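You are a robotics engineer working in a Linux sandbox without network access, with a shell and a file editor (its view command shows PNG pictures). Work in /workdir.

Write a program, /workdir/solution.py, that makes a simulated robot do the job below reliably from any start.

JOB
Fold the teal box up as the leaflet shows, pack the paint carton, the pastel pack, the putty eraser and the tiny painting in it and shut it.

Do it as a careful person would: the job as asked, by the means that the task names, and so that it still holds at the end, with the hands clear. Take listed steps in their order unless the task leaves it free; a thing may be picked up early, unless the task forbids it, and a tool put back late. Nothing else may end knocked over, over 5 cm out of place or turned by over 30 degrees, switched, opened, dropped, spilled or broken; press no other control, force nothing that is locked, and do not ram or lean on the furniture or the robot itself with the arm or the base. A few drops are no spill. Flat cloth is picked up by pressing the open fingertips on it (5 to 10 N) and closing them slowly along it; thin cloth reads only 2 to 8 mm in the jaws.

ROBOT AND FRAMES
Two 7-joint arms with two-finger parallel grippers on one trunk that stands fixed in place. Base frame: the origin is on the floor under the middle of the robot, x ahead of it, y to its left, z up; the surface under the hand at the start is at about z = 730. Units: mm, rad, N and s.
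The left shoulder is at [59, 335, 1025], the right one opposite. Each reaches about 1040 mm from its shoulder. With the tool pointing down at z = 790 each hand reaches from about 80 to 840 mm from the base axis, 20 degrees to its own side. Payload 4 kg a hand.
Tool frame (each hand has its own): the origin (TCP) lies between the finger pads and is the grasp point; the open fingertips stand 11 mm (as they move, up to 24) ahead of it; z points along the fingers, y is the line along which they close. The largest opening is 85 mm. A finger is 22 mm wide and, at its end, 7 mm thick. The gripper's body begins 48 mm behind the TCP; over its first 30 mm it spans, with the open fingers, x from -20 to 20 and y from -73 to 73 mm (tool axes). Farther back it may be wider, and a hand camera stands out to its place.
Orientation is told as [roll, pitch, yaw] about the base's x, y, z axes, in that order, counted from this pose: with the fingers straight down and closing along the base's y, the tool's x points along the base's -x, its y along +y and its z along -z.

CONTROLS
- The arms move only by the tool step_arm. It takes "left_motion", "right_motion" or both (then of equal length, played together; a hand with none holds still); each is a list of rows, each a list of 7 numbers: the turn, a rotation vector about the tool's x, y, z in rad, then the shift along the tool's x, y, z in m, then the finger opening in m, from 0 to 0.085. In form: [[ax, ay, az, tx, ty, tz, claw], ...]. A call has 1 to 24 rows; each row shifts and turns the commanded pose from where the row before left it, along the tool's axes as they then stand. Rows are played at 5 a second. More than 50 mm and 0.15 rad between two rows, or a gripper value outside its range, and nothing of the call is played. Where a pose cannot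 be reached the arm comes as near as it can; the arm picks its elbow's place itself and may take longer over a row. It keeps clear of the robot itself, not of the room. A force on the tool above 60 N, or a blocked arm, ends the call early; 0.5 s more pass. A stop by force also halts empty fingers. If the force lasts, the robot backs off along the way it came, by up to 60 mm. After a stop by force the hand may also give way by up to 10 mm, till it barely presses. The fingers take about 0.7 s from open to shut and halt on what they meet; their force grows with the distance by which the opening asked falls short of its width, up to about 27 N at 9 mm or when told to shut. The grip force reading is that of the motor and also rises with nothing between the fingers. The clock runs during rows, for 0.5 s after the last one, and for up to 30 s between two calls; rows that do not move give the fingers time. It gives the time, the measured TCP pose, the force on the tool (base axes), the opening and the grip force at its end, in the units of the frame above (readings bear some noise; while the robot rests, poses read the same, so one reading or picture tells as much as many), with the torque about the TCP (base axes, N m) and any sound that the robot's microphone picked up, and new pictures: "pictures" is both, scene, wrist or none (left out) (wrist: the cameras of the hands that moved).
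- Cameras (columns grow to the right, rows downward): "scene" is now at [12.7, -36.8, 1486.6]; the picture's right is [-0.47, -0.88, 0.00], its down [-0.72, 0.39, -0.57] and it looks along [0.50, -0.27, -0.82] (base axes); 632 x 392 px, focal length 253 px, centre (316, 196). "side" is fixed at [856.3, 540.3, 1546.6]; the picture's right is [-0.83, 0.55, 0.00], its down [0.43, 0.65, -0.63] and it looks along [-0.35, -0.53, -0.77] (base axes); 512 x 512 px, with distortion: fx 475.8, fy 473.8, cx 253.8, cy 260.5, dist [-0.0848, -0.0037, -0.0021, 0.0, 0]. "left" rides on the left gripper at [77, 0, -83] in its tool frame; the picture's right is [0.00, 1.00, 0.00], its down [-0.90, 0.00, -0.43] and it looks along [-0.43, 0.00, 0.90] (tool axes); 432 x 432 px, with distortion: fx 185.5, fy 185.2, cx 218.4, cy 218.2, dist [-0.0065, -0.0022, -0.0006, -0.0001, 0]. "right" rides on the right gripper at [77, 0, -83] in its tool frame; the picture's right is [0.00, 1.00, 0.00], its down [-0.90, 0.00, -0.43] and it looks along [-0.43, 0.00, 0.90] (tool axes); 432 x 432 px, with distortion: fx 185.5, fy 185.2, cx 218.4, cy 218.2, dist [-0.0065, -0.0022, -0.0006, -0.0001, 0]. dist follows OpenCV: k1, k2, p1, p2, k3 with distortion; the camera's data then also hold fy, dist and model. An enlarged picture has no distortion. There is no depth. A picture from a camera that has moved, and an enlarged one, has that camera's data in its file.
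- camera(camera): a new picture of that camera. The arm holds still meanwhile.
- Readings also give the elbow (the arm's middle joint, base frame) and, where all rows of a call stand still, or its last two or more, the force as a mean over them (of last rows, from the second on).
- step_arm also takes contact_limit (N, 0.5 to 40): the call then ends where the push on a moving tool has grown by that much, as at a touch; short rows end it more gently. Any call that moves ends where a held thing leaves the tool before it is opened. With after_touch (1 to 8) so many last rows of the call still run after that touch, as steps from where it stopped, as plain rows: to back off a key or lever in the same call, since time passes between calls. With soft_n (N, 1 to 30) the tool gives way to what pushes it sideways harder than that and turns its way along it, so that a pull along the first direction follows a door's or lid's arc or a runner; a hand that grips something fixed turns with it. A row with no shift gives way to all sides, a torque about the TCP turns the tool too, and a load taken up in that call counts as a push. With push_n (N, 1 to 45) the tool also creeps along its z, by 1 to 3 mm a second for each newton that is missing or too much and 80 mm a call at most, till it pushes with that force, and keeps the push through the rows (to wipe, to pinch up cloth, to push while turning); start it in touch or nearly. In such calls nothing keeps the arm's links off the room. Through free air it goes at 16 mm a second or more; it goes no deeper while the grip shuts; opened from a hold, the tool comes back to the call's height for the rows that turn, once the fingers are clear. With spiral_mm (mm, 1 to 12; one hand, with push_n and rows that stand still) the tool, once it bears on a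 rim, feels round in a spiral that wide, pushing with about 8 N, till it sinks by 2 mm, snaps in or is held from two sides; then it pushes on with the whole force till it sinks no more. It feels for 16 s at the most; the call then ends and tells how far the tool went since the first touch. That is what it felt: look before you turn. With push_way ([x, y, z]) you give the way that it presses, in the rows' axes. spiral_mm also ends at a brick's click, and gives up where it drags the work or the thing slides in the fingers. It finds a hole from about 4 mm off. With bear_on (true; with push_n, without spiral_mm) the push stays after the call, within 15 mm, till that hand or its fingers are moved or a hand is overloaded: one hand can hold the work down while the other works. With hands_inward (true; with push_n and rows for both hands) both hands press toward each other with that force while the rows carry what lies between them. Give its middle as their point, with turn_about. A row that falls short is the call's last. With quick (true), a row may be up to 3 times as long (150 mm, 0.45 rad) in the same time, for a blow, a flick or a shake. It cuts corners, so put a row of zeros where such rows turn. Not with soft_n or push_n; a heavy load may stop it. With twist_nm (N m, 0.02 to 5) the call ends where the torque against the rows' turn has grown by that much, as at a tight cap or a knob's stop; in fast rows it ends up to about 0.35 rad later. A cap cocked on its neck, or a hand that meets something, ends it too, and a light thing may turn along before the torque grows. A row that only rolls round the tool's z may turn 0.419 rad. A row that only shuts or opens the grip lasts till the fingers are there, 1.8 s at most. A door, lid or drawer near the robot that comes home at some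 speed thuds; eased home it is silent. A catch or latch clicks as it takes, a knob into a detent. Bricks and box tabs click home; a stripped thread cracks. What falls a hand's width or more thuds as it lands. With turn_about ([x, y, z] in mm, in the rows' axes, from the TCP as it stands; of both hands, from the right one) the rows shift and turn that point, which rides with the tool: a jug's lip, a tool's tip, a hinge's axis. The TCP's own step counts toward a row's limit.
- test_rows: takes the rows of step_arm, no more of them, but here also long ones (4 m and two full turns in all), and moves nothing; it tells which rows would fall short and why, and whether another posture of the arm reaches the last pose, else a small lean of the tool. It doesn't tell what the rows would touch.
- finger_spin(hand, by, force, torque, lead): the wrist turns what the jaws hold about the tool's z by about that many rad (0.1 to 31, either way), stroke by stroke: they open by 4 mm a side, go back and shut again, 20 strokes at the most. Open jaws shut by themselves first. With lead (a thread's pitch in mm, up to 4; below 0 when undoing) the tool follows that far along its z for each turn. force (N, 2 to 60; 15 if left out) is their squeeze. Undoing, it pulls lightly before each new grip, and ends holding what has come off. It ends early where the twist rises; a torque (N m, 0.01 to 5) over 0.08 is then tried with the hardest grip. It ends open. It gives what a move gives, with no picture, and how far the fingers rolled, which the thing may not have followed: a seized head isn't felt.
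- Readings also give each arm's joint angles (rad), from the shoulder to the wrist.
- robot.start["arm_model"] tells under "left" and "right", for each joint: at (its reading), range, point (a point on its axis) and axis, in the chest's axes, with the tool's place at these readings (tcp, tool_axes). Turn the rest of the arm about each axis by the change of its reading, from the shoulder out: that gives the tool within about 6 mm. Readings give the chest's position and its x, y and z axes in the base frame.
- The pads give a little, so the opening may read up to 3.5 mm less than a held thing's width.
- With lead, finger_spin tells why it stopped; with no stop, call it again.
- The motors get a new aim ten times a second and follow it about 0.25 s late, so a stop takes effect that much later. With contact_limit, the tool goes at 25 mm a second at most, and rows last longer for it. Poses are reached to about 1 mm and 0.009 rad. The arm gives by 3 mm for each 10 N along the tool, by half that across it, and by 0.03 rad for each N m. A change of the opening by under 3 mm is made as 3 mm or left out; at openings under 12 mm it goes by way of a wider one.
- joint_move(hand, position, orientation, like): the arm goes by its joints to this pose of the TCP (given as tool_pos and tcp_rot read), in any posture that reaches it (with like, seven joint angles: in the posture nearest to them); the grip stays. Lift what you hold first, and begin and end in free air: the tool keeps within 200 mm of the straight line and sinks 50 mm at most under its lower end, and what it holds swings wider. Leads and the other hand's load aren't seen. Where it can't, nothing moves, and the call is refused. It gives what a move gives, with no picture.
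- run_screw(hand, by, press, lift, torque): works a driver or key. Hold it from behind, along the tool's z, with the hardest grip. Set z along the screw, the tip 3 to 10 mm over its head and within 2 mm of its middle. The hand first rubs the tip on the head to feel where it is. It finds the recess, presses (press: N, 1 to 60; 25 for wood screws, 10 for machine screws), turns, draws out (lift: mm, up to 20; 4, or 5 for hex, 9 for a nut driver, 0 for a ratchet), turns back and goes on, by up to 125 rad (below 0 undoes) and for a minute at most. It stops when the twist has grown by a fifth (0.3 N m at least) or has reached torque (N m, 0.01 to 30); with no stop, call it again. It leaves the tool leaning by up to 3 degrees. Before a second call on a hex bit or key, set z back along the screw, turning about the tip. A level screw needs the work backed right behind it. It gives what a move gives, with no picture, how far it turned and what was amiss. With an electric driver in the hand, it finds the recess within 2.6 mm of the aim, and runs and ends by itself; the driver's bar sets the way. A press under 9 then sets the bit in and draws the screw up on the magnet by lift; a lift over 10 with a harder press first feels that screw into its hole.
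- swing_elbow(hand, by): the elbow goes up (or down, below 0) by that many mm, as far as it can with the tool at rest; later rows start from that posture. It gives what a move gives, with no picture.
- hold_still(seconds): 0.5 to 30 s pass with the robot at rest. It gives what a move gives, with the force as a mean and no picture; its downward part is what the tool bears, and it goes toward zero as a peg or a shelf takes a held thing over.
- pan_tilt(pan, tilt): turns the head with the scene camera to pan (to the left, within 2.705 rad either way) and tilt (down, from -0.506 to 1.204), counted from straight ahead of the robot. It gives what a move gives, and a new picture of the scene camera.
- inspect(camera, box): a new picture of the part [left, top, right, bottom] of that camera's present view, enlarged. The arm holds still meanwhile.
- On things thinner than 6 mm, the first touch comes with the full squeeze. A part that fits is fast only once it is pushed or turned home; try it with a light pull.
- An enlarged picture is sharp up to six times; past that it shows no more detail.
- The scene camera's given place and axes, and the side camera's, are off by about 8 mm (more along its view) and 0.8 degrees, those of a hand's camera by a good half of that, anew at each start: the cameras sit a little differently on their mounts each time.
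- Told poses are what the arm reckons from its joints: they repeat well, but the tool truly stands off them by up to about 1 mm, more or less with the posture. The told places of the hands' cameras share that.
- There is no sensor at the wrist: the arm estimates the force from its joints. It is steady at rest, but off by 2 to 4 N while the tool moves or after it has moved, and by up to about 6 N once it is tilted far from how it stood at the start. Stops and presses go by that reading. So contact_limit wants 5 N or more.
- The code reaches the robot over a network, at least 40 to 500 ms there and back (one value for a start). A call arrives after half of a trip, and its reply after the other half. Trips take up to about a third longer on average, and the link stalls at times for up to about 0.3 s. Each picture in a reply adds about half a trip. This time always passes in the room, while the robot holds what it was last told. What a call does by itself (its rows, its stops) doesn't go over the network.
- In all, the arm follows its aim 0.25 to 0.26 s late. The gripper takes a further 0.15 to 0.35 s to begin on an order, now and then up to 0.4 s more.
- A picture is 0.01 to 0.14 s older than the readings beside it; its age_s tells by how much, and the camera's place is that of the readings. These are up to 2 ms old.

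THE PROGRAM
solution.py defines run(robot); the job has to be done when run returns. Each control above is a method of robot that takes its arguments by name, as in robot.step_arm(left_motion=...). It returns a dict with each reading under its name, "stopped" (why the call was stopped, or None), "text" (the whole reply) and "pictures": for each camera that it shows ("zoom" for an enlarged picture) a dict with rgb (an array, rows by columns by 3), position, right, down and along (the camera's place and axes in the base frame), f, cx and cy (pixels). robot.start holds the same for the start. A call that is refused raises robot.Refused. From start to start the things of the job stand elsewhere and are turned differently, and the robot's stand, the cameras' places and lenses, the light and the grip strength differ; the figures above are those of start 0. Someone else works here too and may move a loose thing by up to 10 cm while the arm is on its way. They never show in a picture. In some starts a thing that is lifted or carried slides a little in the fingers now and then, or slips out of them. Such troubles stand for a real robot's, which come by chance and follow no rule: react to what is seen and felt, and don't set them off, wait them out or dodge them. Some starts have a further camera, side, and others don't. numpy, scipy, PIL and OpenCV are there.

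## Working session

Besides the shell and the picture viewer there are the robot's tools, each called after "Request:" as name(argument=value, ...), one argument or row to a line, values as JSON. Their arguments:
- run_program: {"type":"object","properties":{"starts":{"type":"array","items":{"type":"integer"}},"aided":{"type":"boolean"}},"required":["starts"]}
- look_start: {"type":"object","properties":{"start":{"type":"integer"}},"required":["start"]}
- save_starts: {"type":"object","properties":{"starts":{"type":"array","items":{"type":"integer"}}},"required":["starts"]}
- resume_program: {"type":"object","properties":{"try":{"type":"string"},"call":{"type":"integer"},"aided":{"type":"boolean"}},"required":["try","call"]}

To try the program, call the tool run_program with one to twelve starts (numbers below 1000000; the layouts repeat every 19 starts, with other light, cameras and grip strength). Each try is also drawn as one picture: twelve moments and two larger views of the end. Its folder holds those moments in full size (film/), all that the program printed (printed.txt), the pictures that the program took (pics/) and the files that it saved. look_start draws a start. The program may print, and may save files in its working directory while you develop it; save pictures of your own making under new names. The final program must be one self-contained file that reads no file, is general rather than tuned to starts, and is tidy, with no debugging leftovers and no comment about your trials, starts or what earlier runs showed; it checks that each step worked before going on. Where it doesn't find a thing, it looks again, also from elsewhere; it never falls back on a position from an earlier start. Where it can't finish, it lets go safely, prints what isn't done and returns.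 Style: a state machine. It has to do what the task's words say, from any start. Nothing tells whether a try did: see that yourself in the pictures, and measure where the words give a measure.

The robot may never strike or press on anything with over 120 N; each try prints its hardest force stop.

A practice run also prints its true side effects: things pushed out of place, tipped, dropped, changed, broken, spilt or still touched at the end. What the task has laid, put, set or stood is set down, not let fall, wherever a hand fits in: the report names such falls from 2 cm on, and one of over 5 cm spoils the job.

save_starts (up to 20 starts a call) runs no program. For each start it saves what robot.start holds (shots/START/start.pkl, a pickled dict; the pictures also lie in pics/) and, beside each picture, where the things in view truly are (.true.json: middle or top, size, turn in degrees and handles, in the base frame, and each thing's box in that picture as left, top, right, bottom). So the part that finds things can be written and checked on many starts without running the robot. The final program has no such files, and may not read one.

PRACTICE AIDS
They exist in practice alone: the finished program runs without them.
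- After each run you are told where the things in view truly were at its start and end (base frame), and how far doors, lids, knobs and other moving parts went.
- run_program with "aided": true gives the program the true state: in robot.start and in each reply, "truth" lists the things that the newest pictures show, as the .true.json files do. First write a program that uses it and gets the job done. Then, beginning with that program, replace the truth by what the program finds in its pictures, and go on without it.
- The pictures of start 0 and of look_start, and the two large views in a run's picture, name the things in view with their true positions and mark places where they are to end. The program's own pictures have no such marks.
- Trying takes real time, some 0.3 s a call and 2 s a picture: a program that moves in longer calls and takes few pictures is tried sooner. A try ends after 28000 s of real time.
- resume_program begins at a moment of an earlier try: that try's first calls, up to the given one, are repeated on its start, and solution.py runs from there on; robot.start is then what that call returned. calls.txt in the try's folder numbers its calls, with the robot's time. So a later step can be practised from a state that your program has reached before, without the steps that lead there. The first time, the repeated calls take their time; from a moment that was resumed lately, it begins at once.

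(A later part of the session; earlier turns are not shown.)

View /workdir/runs/093_start3283/film.png

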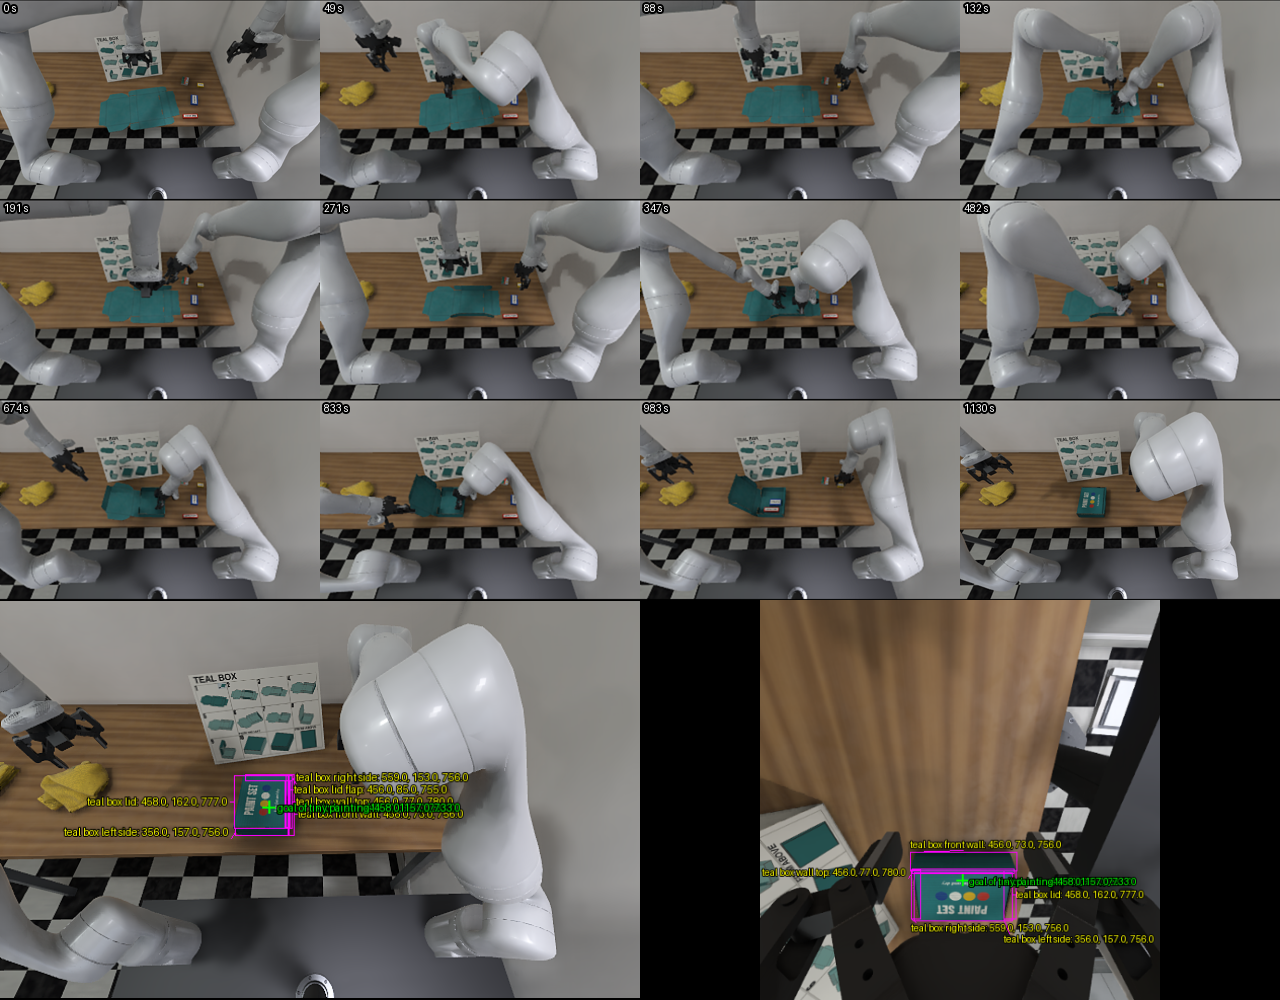

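View /workdir/runs/093_start3323/film.png

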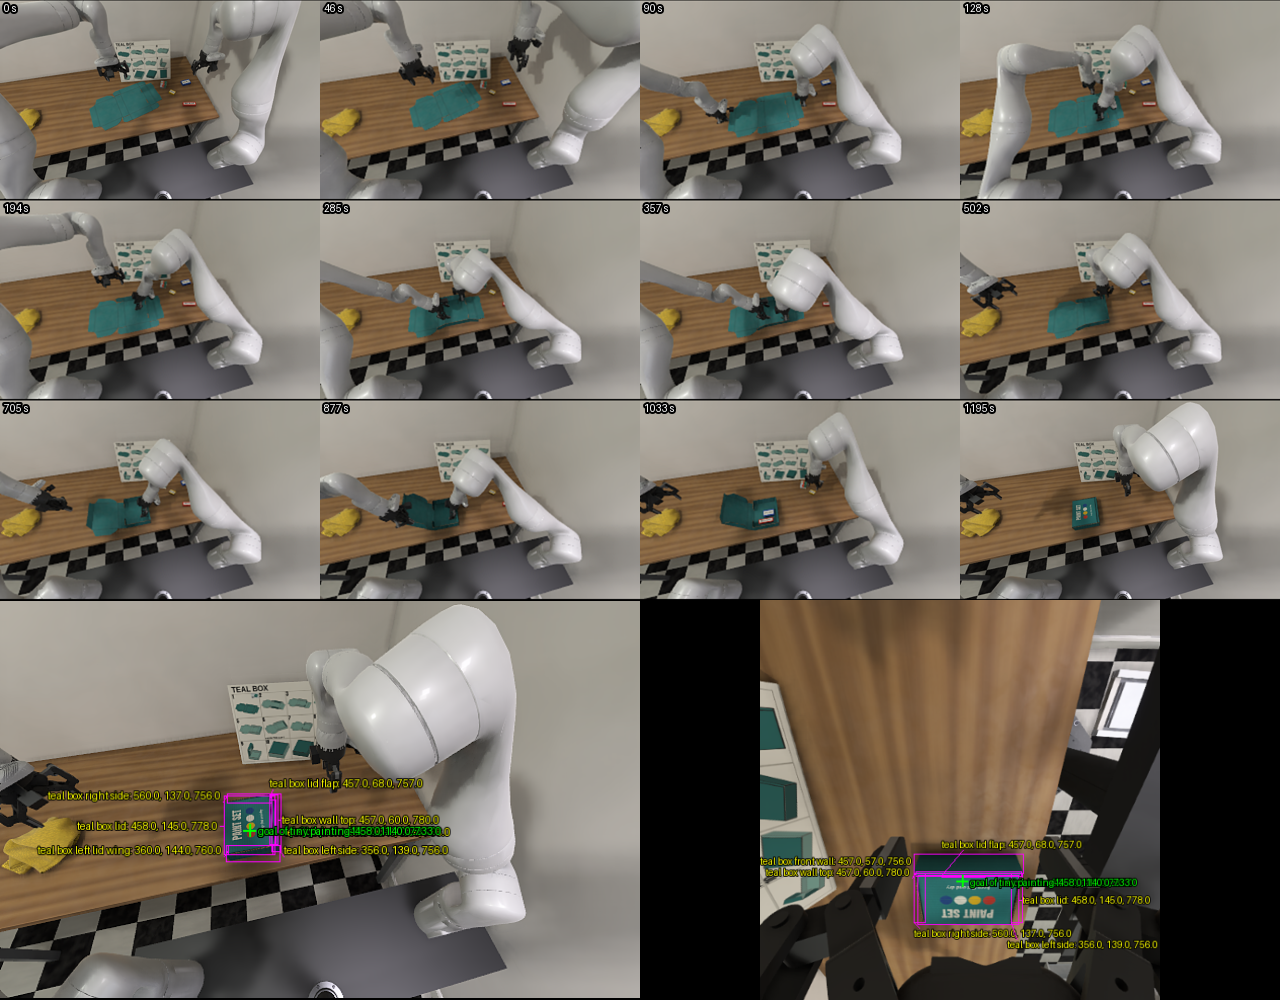

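```bash
cd /workdir; cat build.sh; awk '{print $4}' runs/093_start3283/calls.txt | sort | uniq -c; awk 'NF>4' runs/093_start3283/calls.txt | head; ls runs/093_start3283/pics | wc -l; ls runs/093_start3283/pics | grep png | tr '\n' ' '; echo; cat src/a_rig.py
```

```text
#!/bin/bash
# build.sh final | dev [python lines] ; SNAP=file resumes
cd /workdir
if [ "$1" = final ]; then cat src/*.py > solution.py; else
cat src/*.py dev/wrap.py > solution.py; echo "$2" >> solution.py
[ -n "$SNAP" ] && echo "RESUME='$(base64 -w0 $SNAP)'" >> solution.py; fi
python3 -c "import ast;ast.parse(open('solution.py').read())" && python3 -c "exec(open('solution.py').read())"
     63 camera
     17 hold_still
      7 joint_move
    378 step_arm
134
000_left.png 000_right.png 000_scene.png 000_side.png 010_left.png 011_right.png 013_left.png 014_right.png 020_left.png 023_left.png 027_left.png 031_right.png 033_right.png 036_right.png 051_left.png 055_left.png 060_left.png 074_left.png 087_left.png 095_left.png 100_left.png 123_left.png 126_left.png 131_left.png 143_left.png 154_left.png 162_right.png 167_right.png 177_right.png 187_right.png 198_right.png 208_right.png 221_right.png 233_right.png 257_right.png 266_right.png 269_left.png 273_left.png 283_left.png 293_left.png 299_left.png 304_left.png 315_left.png 323_left.png 327_left.png 350_left.png 361_left.png 365_left.png 377_left.png 390_left.png 401_left.png 412_left.png 419_right.png 421_right.png 427_right.png 435_right.png 437_right.png 443_right.png 450_right.png 452_right.png 459_right.png 466_right.png 468_right.png 474_right.png 482_right.png 497_right.png 519_right.png 
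"""Fold the teal box, pack the four art things in it and shut it.

The wrist cameras find the blank, the things and the free room on the table.
The blank is slid to a place that both arms reach and folded in the leaflet's
order: sides, front ears, front wall with its tabs, back ears, back wall and
wings. Then the things go in and the lid is shut with its flap tucked in.

One hand holds the box down while the other bends each crease well past its
angle, since card springs back. The inner wall and the flap are turned up a
little ahead of their turn, as handles for the walls that they hang on. Every
step is checked in a picture and done again where it fell short.

Units are mm, degrees and newtons. The box frame has its origin on the table
under the middle of the floor, u toward the right side and v toward the lid.
"""
import re
from collections import Counter, namedtuple
from contextlib import suppress

import cv2
import numpy as np
from scipy import ndimage, optimize
from scipy.spatial.transform import Rotation

L, R = "left", "right"
X, Y, Z = np.eye(3)
Pose = namedtuple("Pose", "p axes width")


class GiveUp(Exception):
    """The job cannot be carried on."""


class Jam(Exception):
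    """A move was stopped by force or fell short."""


class Slip(Exception):
    """A carried thing left the fingers."""


# ---------------------------------------------------------------- geometry

def vec(*values):
    return np.array(values, float)


def sin(angle):
    return np.sin(np.radians(angle))


def cos(angle):
    return np.cos(np.radians(angle))


def wrap(angle, period=360):
    return (angle + period / 2) % period - period / 2


def turn(axis, angle):
    return Rotation.from_rotvec(axis / np.linalg.norm(axis) * np.radians(angle)).as_matrix()


def down(yaw):
    """Tool axes with the fingers down; at yaw 0 the camera is on the robot's side."""
    return turn(Z, yaw) @ np.diag([-1.0, 1.0, -1.0])


def spin(start, end):
    """The rotation vector from one pose to another, in the axes of the first."""
    return Rotation.from_matrix(start.axes.T @ end.axes).as_rotvec()


def between(start, end, part):
    """The pose part of the way from one to another, with the opening of the second."""
    return Pose(start.p + part * (end.p - start.p),
                start.axes @ Rotation.from_rotvec(part * spin(start, end)).as_matrix(), end.width)


def tip_length(width):
    """How far the fingertips stand ahead of the TCP at this opening."""
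    return 24 - 57.15 * (0.9957 - np.sqrt(1 - (width / 114.3 - 0.0924) ** 2))


FINGERS = np.array([(x, y * (7 if z > -7 else 12), z)
                    for x in (-11, 11) for y in (-1, 1) for z in np.arange(-40, 0.1, 0.5)])
FINGERTIPS = FINGERS[FINGERS[:, 2] == 0]
HAND_OUTLINE = np.array([(-52, -45, 0), (-52, 45, 0), (-20, -70, 0), (-20, 70, 0), (20, -70, 0),
                         (20, 70, 0), (95, -30, 0), (95, 30, 0)])


def lead(axes, way):
    """How far the shut fingertips stand out from their middle in a direction."""
    return (FINGERTIPS @ axes.T @ way).max()


class Frame:
    """A frame that lies flat on the table."""

    def __init__(self, x, y, yaw, z):
        self.origin = vec(x, y, z)
        self.yaw = yaw
        self.axes = turn(Z, yaw)

    def to_base(self, points):
        return self.origin + np.asarray(points, float) @ self.axes.T

    def from_base(self, points):
        return (np.asarray(points, float) - self.origin) @ self.axes

    def moved(self, dx=0, dy=0, dyaw=0):
        x, y, z = self.origin
        return Frame(x + dx, y + dy, self.yaw + dyaw, z)

    def within(self, u, v, yaw):
        """Another flat frame, given in this one."""
        x, y, z = self.to_base((u, v, 0))
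        return Frame(x, y, self.yaw + yaw, z)

    def tip(self, point, axes, width=0):
        """The pose that puts the middle of the fingertips at a point of this frame."""
        axes = self.axes @ axes
        return Pose(self.to_base(point) - axes[:, 2] * tip_length(width), axes, width)


# ---------------------------------------------------------------- the arms

SHOULDER = {L: vec(60, 335, 1025), R: vec(60, -335, 1025)}
YAW_RANGE = {L: (-70, 250), R: (20, 340)}
WRIST_LENGTH = 310
WRIST_RANGE = (258, 722)
MOST_CALLS = 30


def reach_margin(hand, pose):
    """By how much the wrist lies within the shell that it can reach."""
    wrist = pose.p - WRIST_LENGTH * pose.axes[:, 2]
    distance = np.linalg.norm(wrist - SHOULDER[hand])
    return min(distance - WRIST_RANGE[0], WRIST_RANGE[1] - distance)


def leaned(hand, pose, axis=None, limit=25, spare=0):
    """The pose, leaned about its fingertips as little as brings it within reach, with mm to spare.

    Without an axis it leans toward the shoulder or away from it.
    """
    length = tip_length(pose.width)
    tip = pose.p + length * pose.axes[:, 2]
    axis = np.cross(Z, tip - SHOULDER[hand]) if axis is None else axis
    best = pose
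    for lean in sorted(range(-limit, limit + 1), key=abs):
        axes = turn(axis, lean) @ pose.axes
        option = Pose(tip - length * axes[:, 2], axes, pose.width)
        if reach_margin(hand, option) > reach_margin(hand, best):
            best = option
        if reach_margin(hand, best) >= spare:
            break
    return best


def hand_yaw(hand, axes):
    """The tool's yaw, counted within the range of that hand's last joint."""
    middle = np.mean(YAW_RANGE[hand])
    return middle + wrap(np.degrees(np.arctan2(-axes[1, 0], -axes[0, 0])) - middle)


class Rig:
    """Both arms, driven by absolute poses."""

    def __init__(self, robot):
        self.robot = robot
        self.state = robot.start
        self.aim = {}
        self.carrying = False
        self.clicks = 0
        for hand in (L, R):
            self.aim[hand] = self.pose(hand)._replace(width=min(85, self.width(hand)))

    def note(self, reply):
        self.state = reply
        self.clicks += "".join(re.findall("heard:.*", reply["text"])).count("click")

    def width(self, hand):
        return self.state[hand + "_width"]

    def force(self, hand):
        return np.array(self.state[hand + "_wrist_force"], float)

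    def pose(self, hand):
        axes = Rotation.from_euler("xyz", self.state[hand + "_tcp_rot"]).as_matrix() @ down(0)
        return Pose(np.array(self.state[hand + "_tool_pos"], float), axes, self.width(hand))

    def fingertips(self, hand):
        pose = self.pose(hand)
        return pose.p + pose.axes[:, 2] * tip_length(pose.width)

    def sync(self, hand):
        """Take the measured pose for the commanded one."""
        self.aim[hand] = self.pose(hand)._replace(width=self.aim[hand].width)

    def subdivide(self, paths, step, swing):
        """Cut the paths of the hands into steps short enough for a row each."""
        last = {hand: self.aim[hand] for hand in paths}
        steps = []
        for goals in zip(*paths.values()):
            goals = dict(zip(paths, goals))
            need = max(max(np.linalg.norm(goals[h].p - last[h].p) / step,
                           np.linalg.norm(spin(last[h], goals[h])) / np.radians(swing))
                       for h in paths)
            count = max(1, int(np.ceil(need - 1e-6)))
            for part in np.arange(1, count + 1) / count:
                steps.append({h: between(last[h], goals[h], part) for h in paths})
            last = goals
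        return steps

    def rows(self, hand, poses):
        rows, last = [], self.aim[hand]
        for pose in poses:
            shift = last.axes.T @ (pose.p - last.p) / 1000
            opening = np.clip(pose.width, 0, 85) / 1000
            rows.append([float(x) for x in (*spin(last, pose), *shift, opening)])
            last = pose
        return rows

    def play(self, paths, step=40, swing=7.5, settle=1, **options):
        """Move the hands through their poses together. True if a touch ended the move."""
        steps = self.subdivide(paths, step, swing)
        steps += steps[-1:] * settle
        for _ in range(MOST_CALLS):
            if not steps:
                return False
            batch, steps = steps[:24], steps[24:]
            motions = {h + "_motion": self.rows(h, [s[h] for s in batch]) for h in paths}
            self.note(self.robot.step_arm(**motions, **options))
            self.aim.update(batch[-1])
            stopped = self.state["stopped"] or ""
            short = re.search(r"out of reach.*?row (\d+).*?short by ([\d.]+)", self.state["text"])
            if stopped or short or "push_n" in options:
                for hand in paths:
                    self.sync(hand)
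            if "as much as was asked" in stopped:
                return True
            if "left the tool" in stopped:
                if self.carrying:
                    self.carrying = False
                    raise Slip()
                row = re.search(r"row (\d+)", stopped)
                rest = batch[int(row[1]) - 1 if row else -1:]
            elif stopped or (short and float(short[2]) > 10):
                raise Jam(stopped or "a pose is out of reach")
            elif short:
                rest = batch[int(short[1]):]
            else:
                continue
            steps = self.subdivide({h: [s[h] for s in rest + steps] for h in paths}, step, swing)
        raise Jam("the move makes no headway")

    def go(self, hand, *poses, **options):
        return self.play({hand: poses}, **options)

    def shift(self, hand, by, **options):
        aim = self.aim[hand]
        return self.go(hand, aim._replace(p=aim.p + by), **options)

    def grip(self, hand, width, settle=3):
        self.go(hand, self.aim[hand]._replace(width=width), settle=settle)

    def wait(self, seconds):
        self.note(self.robot.hold_still(seconds=seconds))

    def travel(self, hand, goal, height):
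        """Go up to a height, across while turning the way the wrist can, and down."""
        self.sync(hand)
        start = self.aim[hand]
        above = [vec(*pose.p[:2], max(pose.p[2], height)) for pose in (start, goal)]
        yaws = [hand_yaw(hand, pose.axes) for pose in (start, goal)]
        path = [start._replace(p=above[0])]
        if abs(yaws[1] - yaws[0]) > 120:
            path.append(Pose(np.mean(above, axis=0), down(np.mean(yaws)), goal.width))
        path.append(goal._replace(p=above[1]))
        self.go(hand, *(leaned(hand, pose) for pose in path), goal)

    def take_posture(self, hand, pose, joints):
        """Go to a pose in free air, in the posture nearest to these joint angles."""
        angles = Rotation.from_matrix(pose.axes @ down(0).T).as_euler("xyz")
        self.note(self.robot.joint_move(hand=hand, position=pose.p.tolist(),
                                        orientation=angles.tolist(), like=list(joints)))
        self.sync(hand)

    def picture(self, hand):
        return self.robot.camera(camera=hand)["pictures"][hand]
```

```bash
cd /workdir; cat dev/wrap.py; for s in 3263 3303; do ls runs/093_start$s/pics | grep png | tr '\n' ' '; echo; done; cat src/f_job.py
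```

```text
# ================= DEV WRAPPER
import pickle, base64, traceback, zlib, builtins
LOGF=[]
def print(*a,**k):
    if not LOGF: LOGF.append(open('log.txt','w'))
    builtins.print(*a,**k,file=LOGF[0],flush=True)
np.set_printoptions(precision=1, suppress=True, linewidth=200)
PIV={'back wall':(0,81.5),'front wall':(0,-81.6),'right side':(101.5,0),'left side':(-101.5,0)}
TN={'lid flap':'flap','left lid wing':'left wing','right lid wing':'right wing'}
AB=lambda n:{'lid':'LID','flap':'FL'}.get(n) or ''.join(w[0] for w in n.split()).upper()+('g' if 'wing' in n else '')
class D: truth={};ang={};frame=None;log=[];old={};rob=None;ncall=0;things={}
def absorb(r):
    th={x['name']:x for x in r.get('truth',[])};D.truth=th
    for n,x in th.items():
        if 'now' in x: D.ang[TN.get(n[9:],n[9:])]=x['now']
        if n in THINGS: D.things[n]=x
    D.frame=None
    if 'teal box' in th:
        b=th['teal box'];P=[b['centre'][:2]];M=[(0,0)]
        for n,m in PIV.items():
            if 'teal box '+n in th: P.append(th['teal box '+n]['pivot'][:2]);M.append(m)
        P=np.array(P);M=np.array(M,float);yaw=b['yaw']
        if len(P)>2:
            p=P-P.mean(0);m=M-M.mean(0);yaw=np.degrees(np.arctan2((m[:,0]*p[:,1]-m[:,1]*p[:,0]).sum(),(m*p).sum()))
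        D.frame=Frame(*(P.mean(0)-turn(Z,yaw)[:2,:2]@M.mean(0)),yaw,730)
def changes():
    s=' '.join(f'{AB(n)}={a:.0f}' for n,a in D.ang.items() if abs(a-D.old.get(n,0))>1.5)
    D.old.update({n:a for n,a in D.ang.items() if abs(a-D.old.get(n,0))>1.5});return s
class Spy:
    def __init__(s,r): s._r=r;s.start=r.start;s.Refused=r.Refused
    def __getattr__(s,n):
        f=getattr(s._r,n)
        def g(**k):
            D.ncall+=1
            try: r=f(**k)
            except s.Refused as e: print('\n   REFUSED',D.ncall,n,str(e)[:200]);raise
            if 'truth' in r and r.get('pictures'): absorb(r)
            if r.get('stopped') and 'as much as' not in r['stopped'] and ('left the tool' not in r['stopped'] or D.state in('pick','put')): print('\n   STOP',D.ncall,r['stopped'][:150])
            for l in r['text'].split('\n'):
                if l and n not in('camera','inspect') and not l.startswith(('time','left_','right_','chest','head','left joints','right joints','stopped','stops so')): print('\n   NOTE',D.ncall,l[:200])
            return r
        return g
_view=Eyes.view;_track=Eyes.track;_measure=Eyes.measure;_spot=Eyes.spot
def view(s,hand):
    v=_view(s,hand)
    D.log.append(dict(call=D.ncall,hand=hand,cam={k:(x if k!='rgb' else cv2.imencode('.png',x)[1]) for k,x in v.camera.items()},tool=tuple(s.rig.pose(hand)),mount=v.mount.copy(),est=(*s.box.frame.origin,s.box.frame.yaw),angles=dict(s.box.angles),true=None if D.frame is None else (*D.frame.origin,D.frame.yaw),tang=dict(D.ang),things=dict(D.things),state=D.state))
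    return v
def err(f):
    return 'no truth' if D.frame is None else f'err {D.frame.from_base(f.origin)[:2]} {wrap(f.yaw-D.frame.yaw):.1f}'
def track(s,v,unknown=()):
    D.log[-1]['unknown']=dict(unknown)
    f0=s.box.frame;ok=_track(s,v,unknown);f=s.box.frame
    print(f'\n  #{D.ncall} {"" if ok>0.5 else "FAIL "}sh {max(fit_frame([v],s.box,unknown=x,reaches=(3,))[1] for x in ((),unknown)):.2f} mv {f0.from_base(f.origin)[:2]} {err(f)} | {changes()} |',end='')
    return ok
def measure(s,v,name,*a,**k):
    _measure(s,v,name,*a,**k);fresh='teal box '+{b:a for a,b in TN.items()}.get(name,name) in D.truth
    print(f' {AB(name)} {s.box.angles[name]:.0f}/{D.ang.get(name,0):.0f}{"" if fresh else "?"}',end='')
_fit=fit_thing;_find=find_thing
def terr(name,f):
    t=D.things.get(name)
    return '' if f is None or t is None else f"e{f.from_base([*t['centre'][:2],0])[:2]} {wrap(f.yaw-t['yaw'],180):.0f}{'' if name in D.truth else '?'}"
def find_thing(*a):
    D.quiet=True;r=_find(*a);D.quiet=False;D.q=max(D.q,r[1]);return r
def fit_thing(v,th,f0,*a):
    f,q=_fit(v,th,f0,*a)
    if not D.quiet: n=[k for k in THINGS if THINGS[k] is th][0];print(f' [{n[:6]} q{q:.2f} off{f0.from_base(f.origin)[:2]} {terr(n,f)}]',end='')
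    return f,q
D.quiet=False
def spot(s,views,name,least):
    D.q=0;ok=_spot(s,views,name,least)
    if ok or least<0.6: print(f' <{name[:6]} q{D.q:.2f} {terr(name,s.things[name]) if ok else "MISS"}>',end='')
    return ok
Eyes.view=view;Eyes.track=track;Eyes.measure=measure;Eyes.spot=spot
def show(rig,fr,tag):
    print(f'\n  {tag:>11} #{D.ncall}',*(f"{h[0]} {fr.from_base(rig.fingertips(h))} F{rig.force(h)@fr.axes} w{rig.width(h):.0f} el{rig.state[h+'_elbow'][1]:.0f} |" for h in(L,R)),end=' ')
def traced(name):
    f=getattr(Folder,name)
    def g(s,*a,**k):
        r=f(s,*a,**k);show(s.rig,s.frame,name)
        if 'wing' in name: print('q',*(f'{x:.2f}' for x in s.rig.state['left_joint angles']),end='')
        if PEEK and name in PEEK: D.rob.camera(camera='scene');print(changes(),'' if D.frame is None else s.frame.from_base(D.frame.origin)[:2],end='')
        return r
    setattr(Folder,name,g)
_lift=Folder.lift
def lift(s,hand,name,axes,angle):
    play=s.rig.play;out=PANELS[name].out;h=PANELS[name].hinge;log=[]
    def spy(*a,**k):
        r=play(*a,**k);t=s.frame.from_base(s.rig.fingertips(hand));F=s.rig.force(hand)@s.frame.axes
        log.append(f'({(t-h)@out-span(name)-lead(axes,-out):.1f},{t[2]:.1f} F{F@out:.0f},{F[2]:.0f})');return r
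    s.rig.play=spy
    try: _lift(s,hand,name,axes,angle)
    finally: del s.rig.play
    if LIFTLOG: print('\n   lift',*log[1:-1],end='')
Folder.lift=lift;LIFTLOG=True
def tracep(name):
    f=getattr(Packer,name)
    def g(s,*a,**k):
        print(f' ({name} z{s.rig.fingertips(R)[2]-730:.1f} w{s.rig.width(R):.1f} g{s.rig.state["right_gripper_force"]:.0f})',end='');return f(s,*a,**k)
    setattr(Packer,name,g)
tracep('leave');tracep('check_grip')
def snapshot(job):
    e=job.eyes;f=lambda fr:(*fr.origin[:2],fr.yaw,fr.origin[2])
    return zlib.compress(pickle.dumps(dict(job={k:v for k,v in vars(job).items() if k not in('rig','eyes','folder','packer')},mounts=e.mounts,frame=f(e.box.frame),angles=e.box.angles,things={n:f(x) for n,x in e.things.items()},room=None if e.room is None else {k:(v.astype(np.int16) if isinstance(v,np.ndarray) else v) for k,v in vars(e.room).items()},w={h:job.rig.aim[h].width for h in(L,R)},ang=D.ang,ncall=D.ncall,state=D.state)))
def restore(job,blob):
    d=pickle.loads(zlib.decompress(base64.b64decode(blob)));e=job.eyes;vars(job).update(d['job']);e.mounts=d['mounts'];e.box=Box(Frame(*d['frame']),d['angles']);e.things={n:Frame(*x) for n,x in d['things'].items()}
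    if d['room']: e.room=Room.__new__(Room);vars(e.room).update({k:(v.astype(float) if isinstance(v,np.ndarray) else v) for k,v in d['room'].items()})
    for h in(L,R): job.rig.aim[h]=job.rig.aim[h]._replace(width=d['w'][h])
    D.ang=d['ang'];D.ncall=d['ncall'];return d['state']
def run(robot):
    D.rob=robot=Spy(robot);absorb(robot.start)
    for n in TRACE: traced(n)
    job=Job(robot);D.state='survey'
    if RESUME: D.state=restore(job,RESUME)
    try:
        while D.state not in('done',STOP_AT):
            open(f'snap_{D.ncall:04d}_{D.state}.bin','wb').write(snapshot(job))
            print(f'\n== {D.state} #{D.ncall} t{job.rig.state["time"]:.0f}',end='')
            if job.visits[D.state]>MAXV: break
            D.state=job.step(D.state)
        open(f'snap_{D.ncall:04d}_{D.state}.bin','wb').write(snapshot(job))
    except GiveUp as e: print('\nGIVEUP',e);job.hands_off()
    except Exception: print('\n'+'\n'.join(l for l in traceback.format_exc().split('\n') if '^^' not in l)[-700:])
    print('\nEND',D.state,f'#{D.ncall} t{job.rig.state["time"]:.0f}',' '.join(f'{AB(n)}={a:.0f}' for n,a in D.ang.items()))
    pickle.dump(D.log,open('views.pkl','wb'))
    t=open('log.txt').read();builtins.print(t[t.rindex('\nEND')+1:].strip(),'|',' '.join(f'{k}{v}' for k,v in job.visits.items()),'| stops',t.count('STOP '),'err' if 'File "' in t else '',*re.findall('GIVEUP.*',t))
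AID_FRAME=AID_ANGLE=True;RESUME=None;STOP_AT=None;MAXV=40
TRACE='come_to_wing leave_wing push_along pinch raise_front roll_front seat_front press_front raise_back push_back set_back roll_lid tuck_flap press_lid'.split()
PEEK='roll_front seat_front press_front raise_back push_back set_back roll_lid tuck_flap'.split()
000_left.png 000_right.png 000_scene.png 000_side.png 010_left.png 011_right.png 013_left.png 014_right.png 021_left.png 024_left.png 028_left.png 032_right.png 035_right.png 037_right.png 054_left.png 058_left.png 063_left.png 077_left.png 090_left.png 098_left.png 102_left.png 114_left.png 125_left.png 133_right.png 138_right.png 148_right.png 158_right.png 169_right.png 179_right.png 193_right.png 205_right.png 231_right.png 240_right.png 243_left.png 247_left.png 257_left.png 267_left.png 274_left.png 278_left.png 288_left.png 296_left.png 300_left.png 323_left.png 333_left.png 338_left.png 350_left.png 363_left.png 373_left.png 384_left.png 390_right.png 393_right.png 399_right.png 406_right.png 408_right.png 415_right.png 422_right.png 424_right.png 430_right.png 438_right.png 440_right.png 446_right.png 453_right.png 469_right.png 490_right.png 
000_left.png 000_right.png 000_scene.png 000_side.png 010_left.png 011_right.png 013_left.png 014_right.png 021_left.png 024_left.png 028_left.png 032_right.png 035_right.png 037_right.png 052_left.png 056_left.png 061_left.png 074_left.png 087_left.png 095_left.png 100_left.png 111_left.png 125_left.png 136_left.png 145_right.png 150_right.png 161_right.png 171_right.png 182_right.png 192_right.png 205_right.png 217_right.png 242_right.png 251_right.png 254_left.png 258_left.png 268_left.png 278_left.png 286_left.png 290_left.png 301_left.png 309_left.png 313_left.png 336_left.png 346_left.png 351_left.png 363_left.png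 376_left.png 386_left.png 398_left.png 404_right.png 407_right.png 409_right.png 415_right.png 422_right.png 424_right.png 431_right.png 438_right.png 440_right.png 446_right.png 454_right.png 456_right.png 463_right.png 465_right.png 467_right.png 473_right.png 480_right.png 496_right.png 516_right.png 


# ---------------------------------------------------------------- the job

TABLE_HEIGHT = 730
HOME_POSTURE = {L: (-0.15, 0.31, -0.54, 1.42, 0.16, 1.45, 1.18),
                R: (0.78, 0.33, 0.86, 1.48, -0.27, 1.42, -1.5)}
FRONT_POSTURE = (0.92, 0.65, 0.6, 1.7, -0.55, 1.0, -0.04)
SEARCH_POINTS = (vec(560, -150, 1000), vec(650, -360, 990), vec(430, -330, 990))
ABOVE_BOX = (R, 0, -30)
MOST_VISITS = {"survey": 5, "place": 8, "sides": 18, "front_ears": 12, "front_wall": 12,
               "roll": 4, "tabs": 6, "back_ears": 7, "flap": 10, "back_wall": 6, "wing_room": 4,
               "wings": 12, "pack": 30, "search": 8, "pick": 40, "put": 25, "lid": 4,
               "tuck": 4, "inspect": 6, "recover": 10}
RESTART = {"roll": "tabs", "pick": "pack", "put": "pack", "tuck": "inspect"}
PLAIN = 0.5
KEPT_SHARE = 0.645
UPRIGHT = 76
WINGS = ("right wing", "left wing")
RAISED = {"lid": (-5, 30), "back wall": (0, 90)}
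LOCKED_FRONT = dict.fromkeys(("left side", "right side", "left front ear", "right front ear",
                              "front wall", "wall top", "inner wall"), 89.5)
SPRUNG_FRONT = {"front wall": 52, "wall top": 40, "inner wall": 68}
SPRUNG_BACK = {"back wall": 43, "lid": 12}
SPRUNG_LID = {"back wall": 46, "lid": 19, "flap": 42}


class Eyes:
    """What the wrist cameras have made out so far."""

    def __init__(self, rig):
        self.rig = rig
        self.mounts = {L: np.zeros(6), R: np.zeros(6)}
        self.casts = {L: np.zeros(2), R: np.zeros(2)}
        self.box = Box(Frame(470, 30, 0, TABLE_HEIGHT))
        self.things = {}
        self.room = None

    def view(self, hand):
        return View(self.rig.picture(hand), self.rig.pose(hand), self.mounts[hand],
                    self.casts[hand])

    def assume(self, angles):
        self.box = self.box.bent(angles)

    def calibrate(self, views, box):
        """Fit the blank and, afresh, the way the cameras sit. Returns how well it fits."""
        for mount in self.mounts.values():
            mount[:] = 0
        self.box, share = fit_frame(views, box, list(self.mounts.values()))
        return share

    def find_blank(self, views):
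        """Find the flat blank, whichever way it is turned. Returns how well it fits."""
        height = self.box.frame.origin[2]
        guesses = [search_box(views, Box(Frame(470, 30, yaw, height)), 200, 40)
                   for yaw in (0, 90, 180, 270)]
        return self.calibrate(views, max(guesses, key=lambda box: self.calibrate(views, box)))

    def track(self, view, unknown=()):
        """Update the place of the box if the picture shows it plainly. Returns how well it fits."""
        def fits(box):
            return [fit_frame([view], box, unknown=names) for names in {(), tuple(unknown)}]

        options = fits(self.box)
        if max(share for _, share in options) < 0.7:
            options += fits(search_box([view], self.box, 120, 30))
            if self.box.angles["lid"] > 45:
                sprung = search_box([view], self.box.bent(SPRUNG_LID), 120, 30)
                options.append(fit_frame([view], sprung))
        box, share = max(options, key=lambda fit: fit[1])
        if share > PLAIN:
            self.box = box
        return share

    def measure(self, view, name, low, high, unknown):
        """Measure a crease, paying no heed to other end panels whose angle is unknown."""
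        ends = [other for other in unknown if other != name and len(family([other])) == 1]
        self.assume({name: measure_crease(view, self.box, name, low, high, ends)})

    def card_behind(self, view):
        """Whether card shows behind the top of the back wall, where a shut box has none."""
        points = self.box.frame.to_base([(u, 100, 50) for u in range(-80, 81, 10)])
        return view.at(view.teal, points).mean() > 0.4

    def spot(self, views, name, least):
        """Look for a thing all over the table. True if it fits somewhere at least that well."""
        cells = CELLS + Z * self.box.frame.origin[2]
        frame, fit = max((find_thing(view, THINGS[name], cells) for view in views),
                         key=lambda found: found[1])
        if fit > least:
            self.things[name] = frame
        return fit > least

    def slot(self, name):
        return self.box.frame.within(*THINGS[name].slot)

    def spare_place(self, name):
        """A place before the box, as far from the other things as may be."""
        places = [self.box.frame.within(u, -160, THINGS[name].slot[2]) for u in (0, -50, 50)]
        gaps = [min([110, *(distance_from(frame, THINGS[other].size, place.origin)
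                            for other, frame in self.things.items())]) for place in places]
        return places[np.argmax(gaps)]

    def off_slot(self, view, name):
        """How far a thing sticks out of its slot."""
        thing, slot = THINGS[name], self.slot(name)
        frame, fit = fit_thing(view, thing, slot)
        if fit < 0.25:
            return np.inf
        self.things[name] = frame
< truncated lines 244-326 >
...+ aside * way, lowest + higher), down(yaw), 85)
            far = np.linalg.norm((self.rig.aim[hand].p - self.eyes.box.frame.origin)[:2]) > 300
            self.folder.travel(hand, leaned(hand, pose), OVER_ALL if far else 180)
            view = self.eyes.view(hand)
            # A box that is held down stays where it was, so less of it needs to show.
            if self.eyes.track(view, self.moving) > (0.3 if self.holding else PLAIN):
                for name, limits in self.moving.items():
                    self.eyes.measure(view, name, *limits, self.moving)
                self.moving = {}
                return view
        raise GiveUp("the box cannot be made out")

    def park(self, hand):
        """Take a hand out of the other one's way."""
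        offset, yaw = ((0, 400, 270), 45) if hand == L else ((0, -270, 210), 90)
        pose = Pose(self.eyes.box.frame.origin + offset, down(yaw), 85)
        self.folder.travel(hand, leaned(hand, pose), 130)

    def hold(self, hand, point, width, force, seen_from):
        """Have one hand hold the box down at a point, and the other see where it then lies."""
        if self.holding != (hand, point):
            self.let_go()
            self.park(hand)
            self.look((R if hand == L else L, 0, seen_from))
            self.holding = (hand, point)
            self.folder.hold(hand, point, FROM_FRONT if hand == R else FROM_BACK, width, force)
            self.look()

    def let_go(self):
        if self.holding:
            hand, self.holding = self.holding[0], None
            self.folder.release(hand)
            self.park(hand)

    def overbend(self, name, first, most):
        """How far to bend a crease: the farther, the more it sprang back the last time."""
        if name in self.bend_to and self.angles[name] > 55:
            first = self.bend_to[name] + (92 - self.angles[name]) / KEPT_SHARE
        self.bend_to[name] = min(first, most)
        return self.bend_to[name]

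    def survey(self):
        """Find the blank, feel the table's height, calibrate the cameras and map the table."""
        rig, eyes = self.rig, self.eyes
        x = 470 + (0, 60, -50)[(self.visits["survey"] - 1) % 3]
        high = eyes.box.frame.origin[2] + 350

        def over(y, lean=0):
            return Pose(vec(x, y, high), turn(X, lean) @ down(90), 85)

        self.go_home()
        views = []
        for left, right in ((over(420), over(-320, -10)), (over(230), over(-50))):
            rig.play({L: [left], R: [right]}, settle=2)
            views += [eyes.view(L), eyes.view(R)]
        rig.go(R, over(-290))
        if eyes.find_blank(views) < 0.6:
            return "survey"

        self.folder.travel(L, self.folder.at((0, 40, 25), down(90)), 200)
        if not rig.shift(L, -50 * Z, settle=0, contact_limit=5):
            return "survey"
        x0, y0, _ = eyes.box.frame.origin
        eyes.box = Box(Frame(x0, y0, eyes.box.frame.yaw, rig.fingertips(L)[2] - BOARD))

        middle = eyes.box.frame.to_base(BLANK_MIDDLE)
        for hand, rest, stations in ((L, 380, ((90, 200), (0, 270), (180, 310))),
                                     (R, -290, ((90, 200), (180, 310), (270, 270)))):
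            target = middle + Y * np.sign(rest) * 50
            for yaw, height in stations:
                pose = Pose(target + Z * height - 65 * down(yaw)[:, 0], down(yaw), 85)
                rig.travel(hand, leaned(hand, pose), middle[2] + 240)
                views.append(eyes.view(hand))
            rig.travel(hand, over(rest), middle[2] + 240)
        if eyes.calibrate(views, eyes.box) < 0.7:
            return "survey"
        for name in THINGS:
            eyes.spot(views[1:4:2], name, 0.2)
        eyes.room = Room(views, eyes.box, eyes.things)
        return "place"

    def place(self):
        """Slide the blank to where there is room to fold it."""
        room, frame = self.eyes.room, self.eyes.box.frame
        goal = room.work_place(frame.origin[2])
        if np.linalg.norm(goal.origin - frame.origin) < 8 and abs(wrap(goal.yaw - frame.yaw)) < 2:
            return "sides"
        contacts, frames = room.best_hold(room.way(frame, goal))
        self.folder.slide(contacts, frames)
        self.eyes.box = self.eyes.box.placed(frames[-1])
        self.rig.travel(R, Pose(vec(470, -290, frame.origin[2] + 250), down(90), 85), 0)
        middle = frames[-1].to_base(BLANK_MIDDLE)
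        self.rig.travel(L, leaned(L, Pose(middle + vec(0, 65, 300), down(90), 85)), 0)
        return "place" if self.eyes.track(self.eyes.view(L)) > PLAIN else "survey"

    def fold_side(self, name):
        """Raise a side off the table or, if it is raised, bend it on."""
        panel, folder = PANELS[name], self.folder
        far = panel.out[0] > 0
        self.hold(R, (-55 if far else 35, 0), 50, 42, 80)
        start = panel.hinge + panel.out * (span(name) + 17)
        axes = folder.within_reach(L, start, down(90 if far else 0))
        if self.angles[name] < 20:
            self.moving = {name: (0, 70)}
            folder.lift(L, name, axes, 75)
        else:
            ears = [key for key, other in PANELS.items() if other.parent == name]
            self.moving = {name: (0, 115), **dict.fromkeys(ears, (-40, 0))}
            folder.bend(L, name, axes, self.angles[name] - 12, self.overbend(name, 147, 156), 12)
        self.look()

    def sides(self):
        for name in ("right side", "left side"):
            if self.angles[name] < 78:
                self.fold_side(name)
                return "sides"
        return "front_ears"

    def front_ears(self):
        self.hold(L, (0, 50), 85, 40, 0)
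        for side, ear in (("right side", "right front ear"), ("left side", "left front ear")):
            if self.angles[ear] > 78 and self.angles[side] > 79:
                continue
            axes = self.folder.within_reach(R, 1.5 * PANELS[side].hinge + 40 * Z, down(90))
            if self.angles[ear] <= 78:
                self.moving = {side: (50, 110), ear: (-40, 120)}
                self.folder.swing_ear(R, ear, down(90), self.overbend(ear, 152, 165))
                self.eyes.assume({ear: 86})
                self.look()
            # The swing of the ear forces its side outward.
            if self.angles[side] < 84:
                self.moving = {side: (50, 110)}
                self.folder.bend(R, side, axes, 55, 95, 5)
                self.look()
            return "front_ears"
        return "front_wall"

    def face_front(self):
        """Hold the box with the left hand and bring the right one before it, elbow inward."""
        self.hold(L, (0, 50), 85, 40, 0)
        ready = self.folder.at((0, -190, 130), down(180))
        self.folder.travel(R, ready)
        self.rig.take_posture(R, ready, FRONT_POSTURE)

    def front_wall(self):
        """Raise the inner wall off the table, and draw the front wall up by it."""
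        if self.angles["front wall"] >= 20:
            return "roll"
        self.face_front()
        if self.angles["inner wall"] < 25:
            self.moving = {"inner wall": (0, 100)}
            self.folder.lift(R, "inner wall", down(180), 95)
        else:
            self.moving = {"front wall": (0, 60), "inner wall": (0, 90)}
            if self.folder.raise_front():
                self.moving["front wall"] = (22, 60)
        self.look()
        return "front_wall"

    def roll(self):
        """Roll the front wall over the ears and bring its tabs into their slots."""
        self.face_front()
        self.moving = {"front wall": (22, 95)}
        self.rig.clicks = 0
        if self.folder.roll_front():
            self.folder.seat_front()
            self.holding = None
            self.park(L)
        else:
            self.folder.withdraw(R)
        return "tabs"

    def front_locked(self):
        """See whether the front wall stands by itself."""
        self.eyes.assume(LOCKED_FRONT)
        self.moving = {"front wall": (22, 95)}
        self.look()
        locked = self.angles["front wall"] > UPRIGHT
        self.eyes.assume(LOCKED_FRONT if locked else SPRUNG_FRONT)
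        return locked

    def tabs(self):
        """Press the wall top level, and over each tab too unless both were heard to click."""
        if not self.front_locked():
            return "roll"
        for u in (0,) if self.rig.clicks >= 2 else (-57, 57, 0):
            self.folder.press_front(u)
        return "back_ears" if self.front_locked() else "roll"

    def back_ears(self):
        self.hold(R, (0, -25), 85, 40, 150)
        for name in ("right back ear", "left back ear"):
            if self.angles[name] < 75:
                self.moving = {name: (-40, 120)}
                axes = self.folder.within_reach(L, (-130, 115, 14), down(0))
                self.folder.swing_ear(L, name, axes, self.overbend(name, 152, 165))
                self.look()
                return "back_ears"
        return "flap"

    def flap(self):
        if self.angles["flap"] > 30:
            return "back_wall"
        self.hold(R, (0, 215), 70, 34, 295)
        self.moving = {"flap": (0, 90)}
        self.folder.lift(L, "flap", down(0), 90)
        self.look()
        return "flap"

    def back_wall(self):
        """Raise the back wall and the lid, till the wings stand high enough to be taken."""
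        if self.lid_slope > 47:
            return "wing_room"
        self.hold(R, (0, -25), 85, 30, 150)
        self.moving = RAISED
        if self.lid_slope < 28:
            self.folder.raise_back()
        self.folder.push_back()
        self.folder.set_back(28 + 5 * self.visits["back_wall"])
        self.eyes.assume(SPRUNG_BACK)
        self.look()
        return "back_wall"

    def wing_room(self):
        """Slide the box along until the left hand can reach round both wings."""
        def moved(distance):
            return self.eyes.box.placed(self.eyes.box.frame.within(0, distance, 0))

        def reach(box):
            return min(reach_margin(L, wing_pinch(box, wing, 0)) for wing in WINGS)

        distance = max(range(0, 211, 10), key=lambda x: min(0, reach(moved(x))))
        self.park(L)
        self.let_go()
        if distance:
            self.folder.push_along(distance)
            self.eyes.box = moved(distance)
        self.moving = {"back wall": (0, 60)}
        return "wings"

    def wings(self):
        """Turn each wing of the raised lid half in, then squeeze it on so that it stays."""
        for wing in WINGS:
            if self.angles[wing] < 81:
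                if self.lid_slope < 38:
                    return "back_wall"
                self.hold(R, (0, -25), 85, 40, 150)
                if self.angles[wing] < 42:
                    self.moving = {"back wall": (0, 60), wing: (0, 75)}
                    self.folder.turn_wing(wing)
                else:
                    self.moving = {"back wall": (0, 60), wing: (44, 115)}
                    self.folder.clamp_wing(wing, self.overbend(wing, 154, 161))
                self.look()
                return "wings"
        self.park(L)
        self.let_go()
        return "pack"

    def waiting(self):
        return [name for name in THINGS if name not in self.packed]

    def pack(self):
        """See which of the things that were set down lie where they should."""
        self.moving = {"back wall": (0, 90)}
        view = self.look(ABOVE_BOX)
        self.packed = [name for name in self.packed
                       if self.eyes.off_slot(view, name) < self.slack[name]]
        return "pick" if self.waiting() else "lid"

    def search(self):
        """Look for the next thing from several places over the table and the box."""
        eyes, views = self.eyes, []
        aside = vec(*(40 * ray(110 * self.visits["search"])), 0)
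        for point in (eyes.box.frame.to_base((57, -30, 235)), *SEARCH_POINTS):
            self.rig.travel(R, leaned(R, Pose(point + aside, down(180), 85)), point[2])
            views.append(eyes.view(R))
        return "pick" if eyes.spot(views, self.waiting()[0], 0.2) else "search"

    def pick(self):
        eyes, (name, *others) = self.eyes, self.waiting()
        if name not in eyes.things:
            return "search"
        view = self.packer.hover(name, eyes.room.best_grasp(name, eyes.things, eyes.box))
        expected = eyes.things.pop(name)
        for other in others:
            eyes.spot([view], other, 0.65)
        if not eyes.spot([view], name, 0.5):
            return "search"
        if np.linalg.norm(eyes.things[name].origin - expected.origin) > 25:
            return "pick"
        grasp = eyes.room.best_grasp(name, eyes.things, eyes.box)
        return "put" if self.packer.take(name, grasp) else "pack"

    def put(self):
        """Set the thing in its slot or, held the wrong way or finding no room, before the box."""
        eyes, packer, name = self.eyes, self.packer, self.packer.name
        eyes.things.pop(name, None)
        slot, spare = eyes.slot(name), eyes.spare_place(name)
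        packer.carry(spare)
        if packer.side == THINGS[name].grip_side:
            packer.check_grip()
            self.rig.go(R, *(packer.over(x, OVER_WALLS) for x in (spare, slot)), step=25, settle=2)
            if packer.set_down(slot):
                self.packed.append(name)
                self.slack[name] += 10
                return "pack"
            packer.carry(spare)
        return "pack" if packer.set_down(spare) else "put"

    def lid(self):
        """Bring the lid forward and see whether the left hand holds it ready for tucking."""
        self.folder.back_front()
        self.folder.push_back()
        self.folder.roll_lid()
        self.folder.leave_front()
        self.eyes.assume({"back wall": 90, "lid": 70})
        self.moving = {"lid": (0, 95)}
        with suppress(GiveUp):
            self.look((R, 0, -150))
            if self.angles["lid"] > 60:
                return "tuck"
        self.folder.withdraw(L)
        return "inspect"

    def tuck(self):
        self.moving = {"lid": (0, 95)}
        self.folder.tuck_flap()
        self.folder.press_lid()
        return "inspect"

    def inspect(self):
        """See whether the lid stays shut with the hands off."""
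        self.park(L)
        self.eyes.assume({"back wall": 88, "lid": 92, "flap": 86})
        self.moving = {"lid": (0, 95)}
        if self.eyes.card_behind(self.look((R, 150, 0))):
            self.eyes.assume(SPRUNG_LID)
        self.park(R)
        return "done" if self.angles["lid"] > 85 else "lid"

    def undone(self):
        steps = [] if self.visits["pack"] else ["folding the box"]
        return [*steps, *("packing the " + name for name in self.waiting()), "shutting the box"]


def run(robot):
    job = Job(robot)
    state = "survey"
    try:
        while state != "done":
            state = job.step(state)
    except GiveUp as reason:
        job.hands_off()
        print(f"Stopped because {reason}. Not done: {', '.join(job.undone())}.")
```

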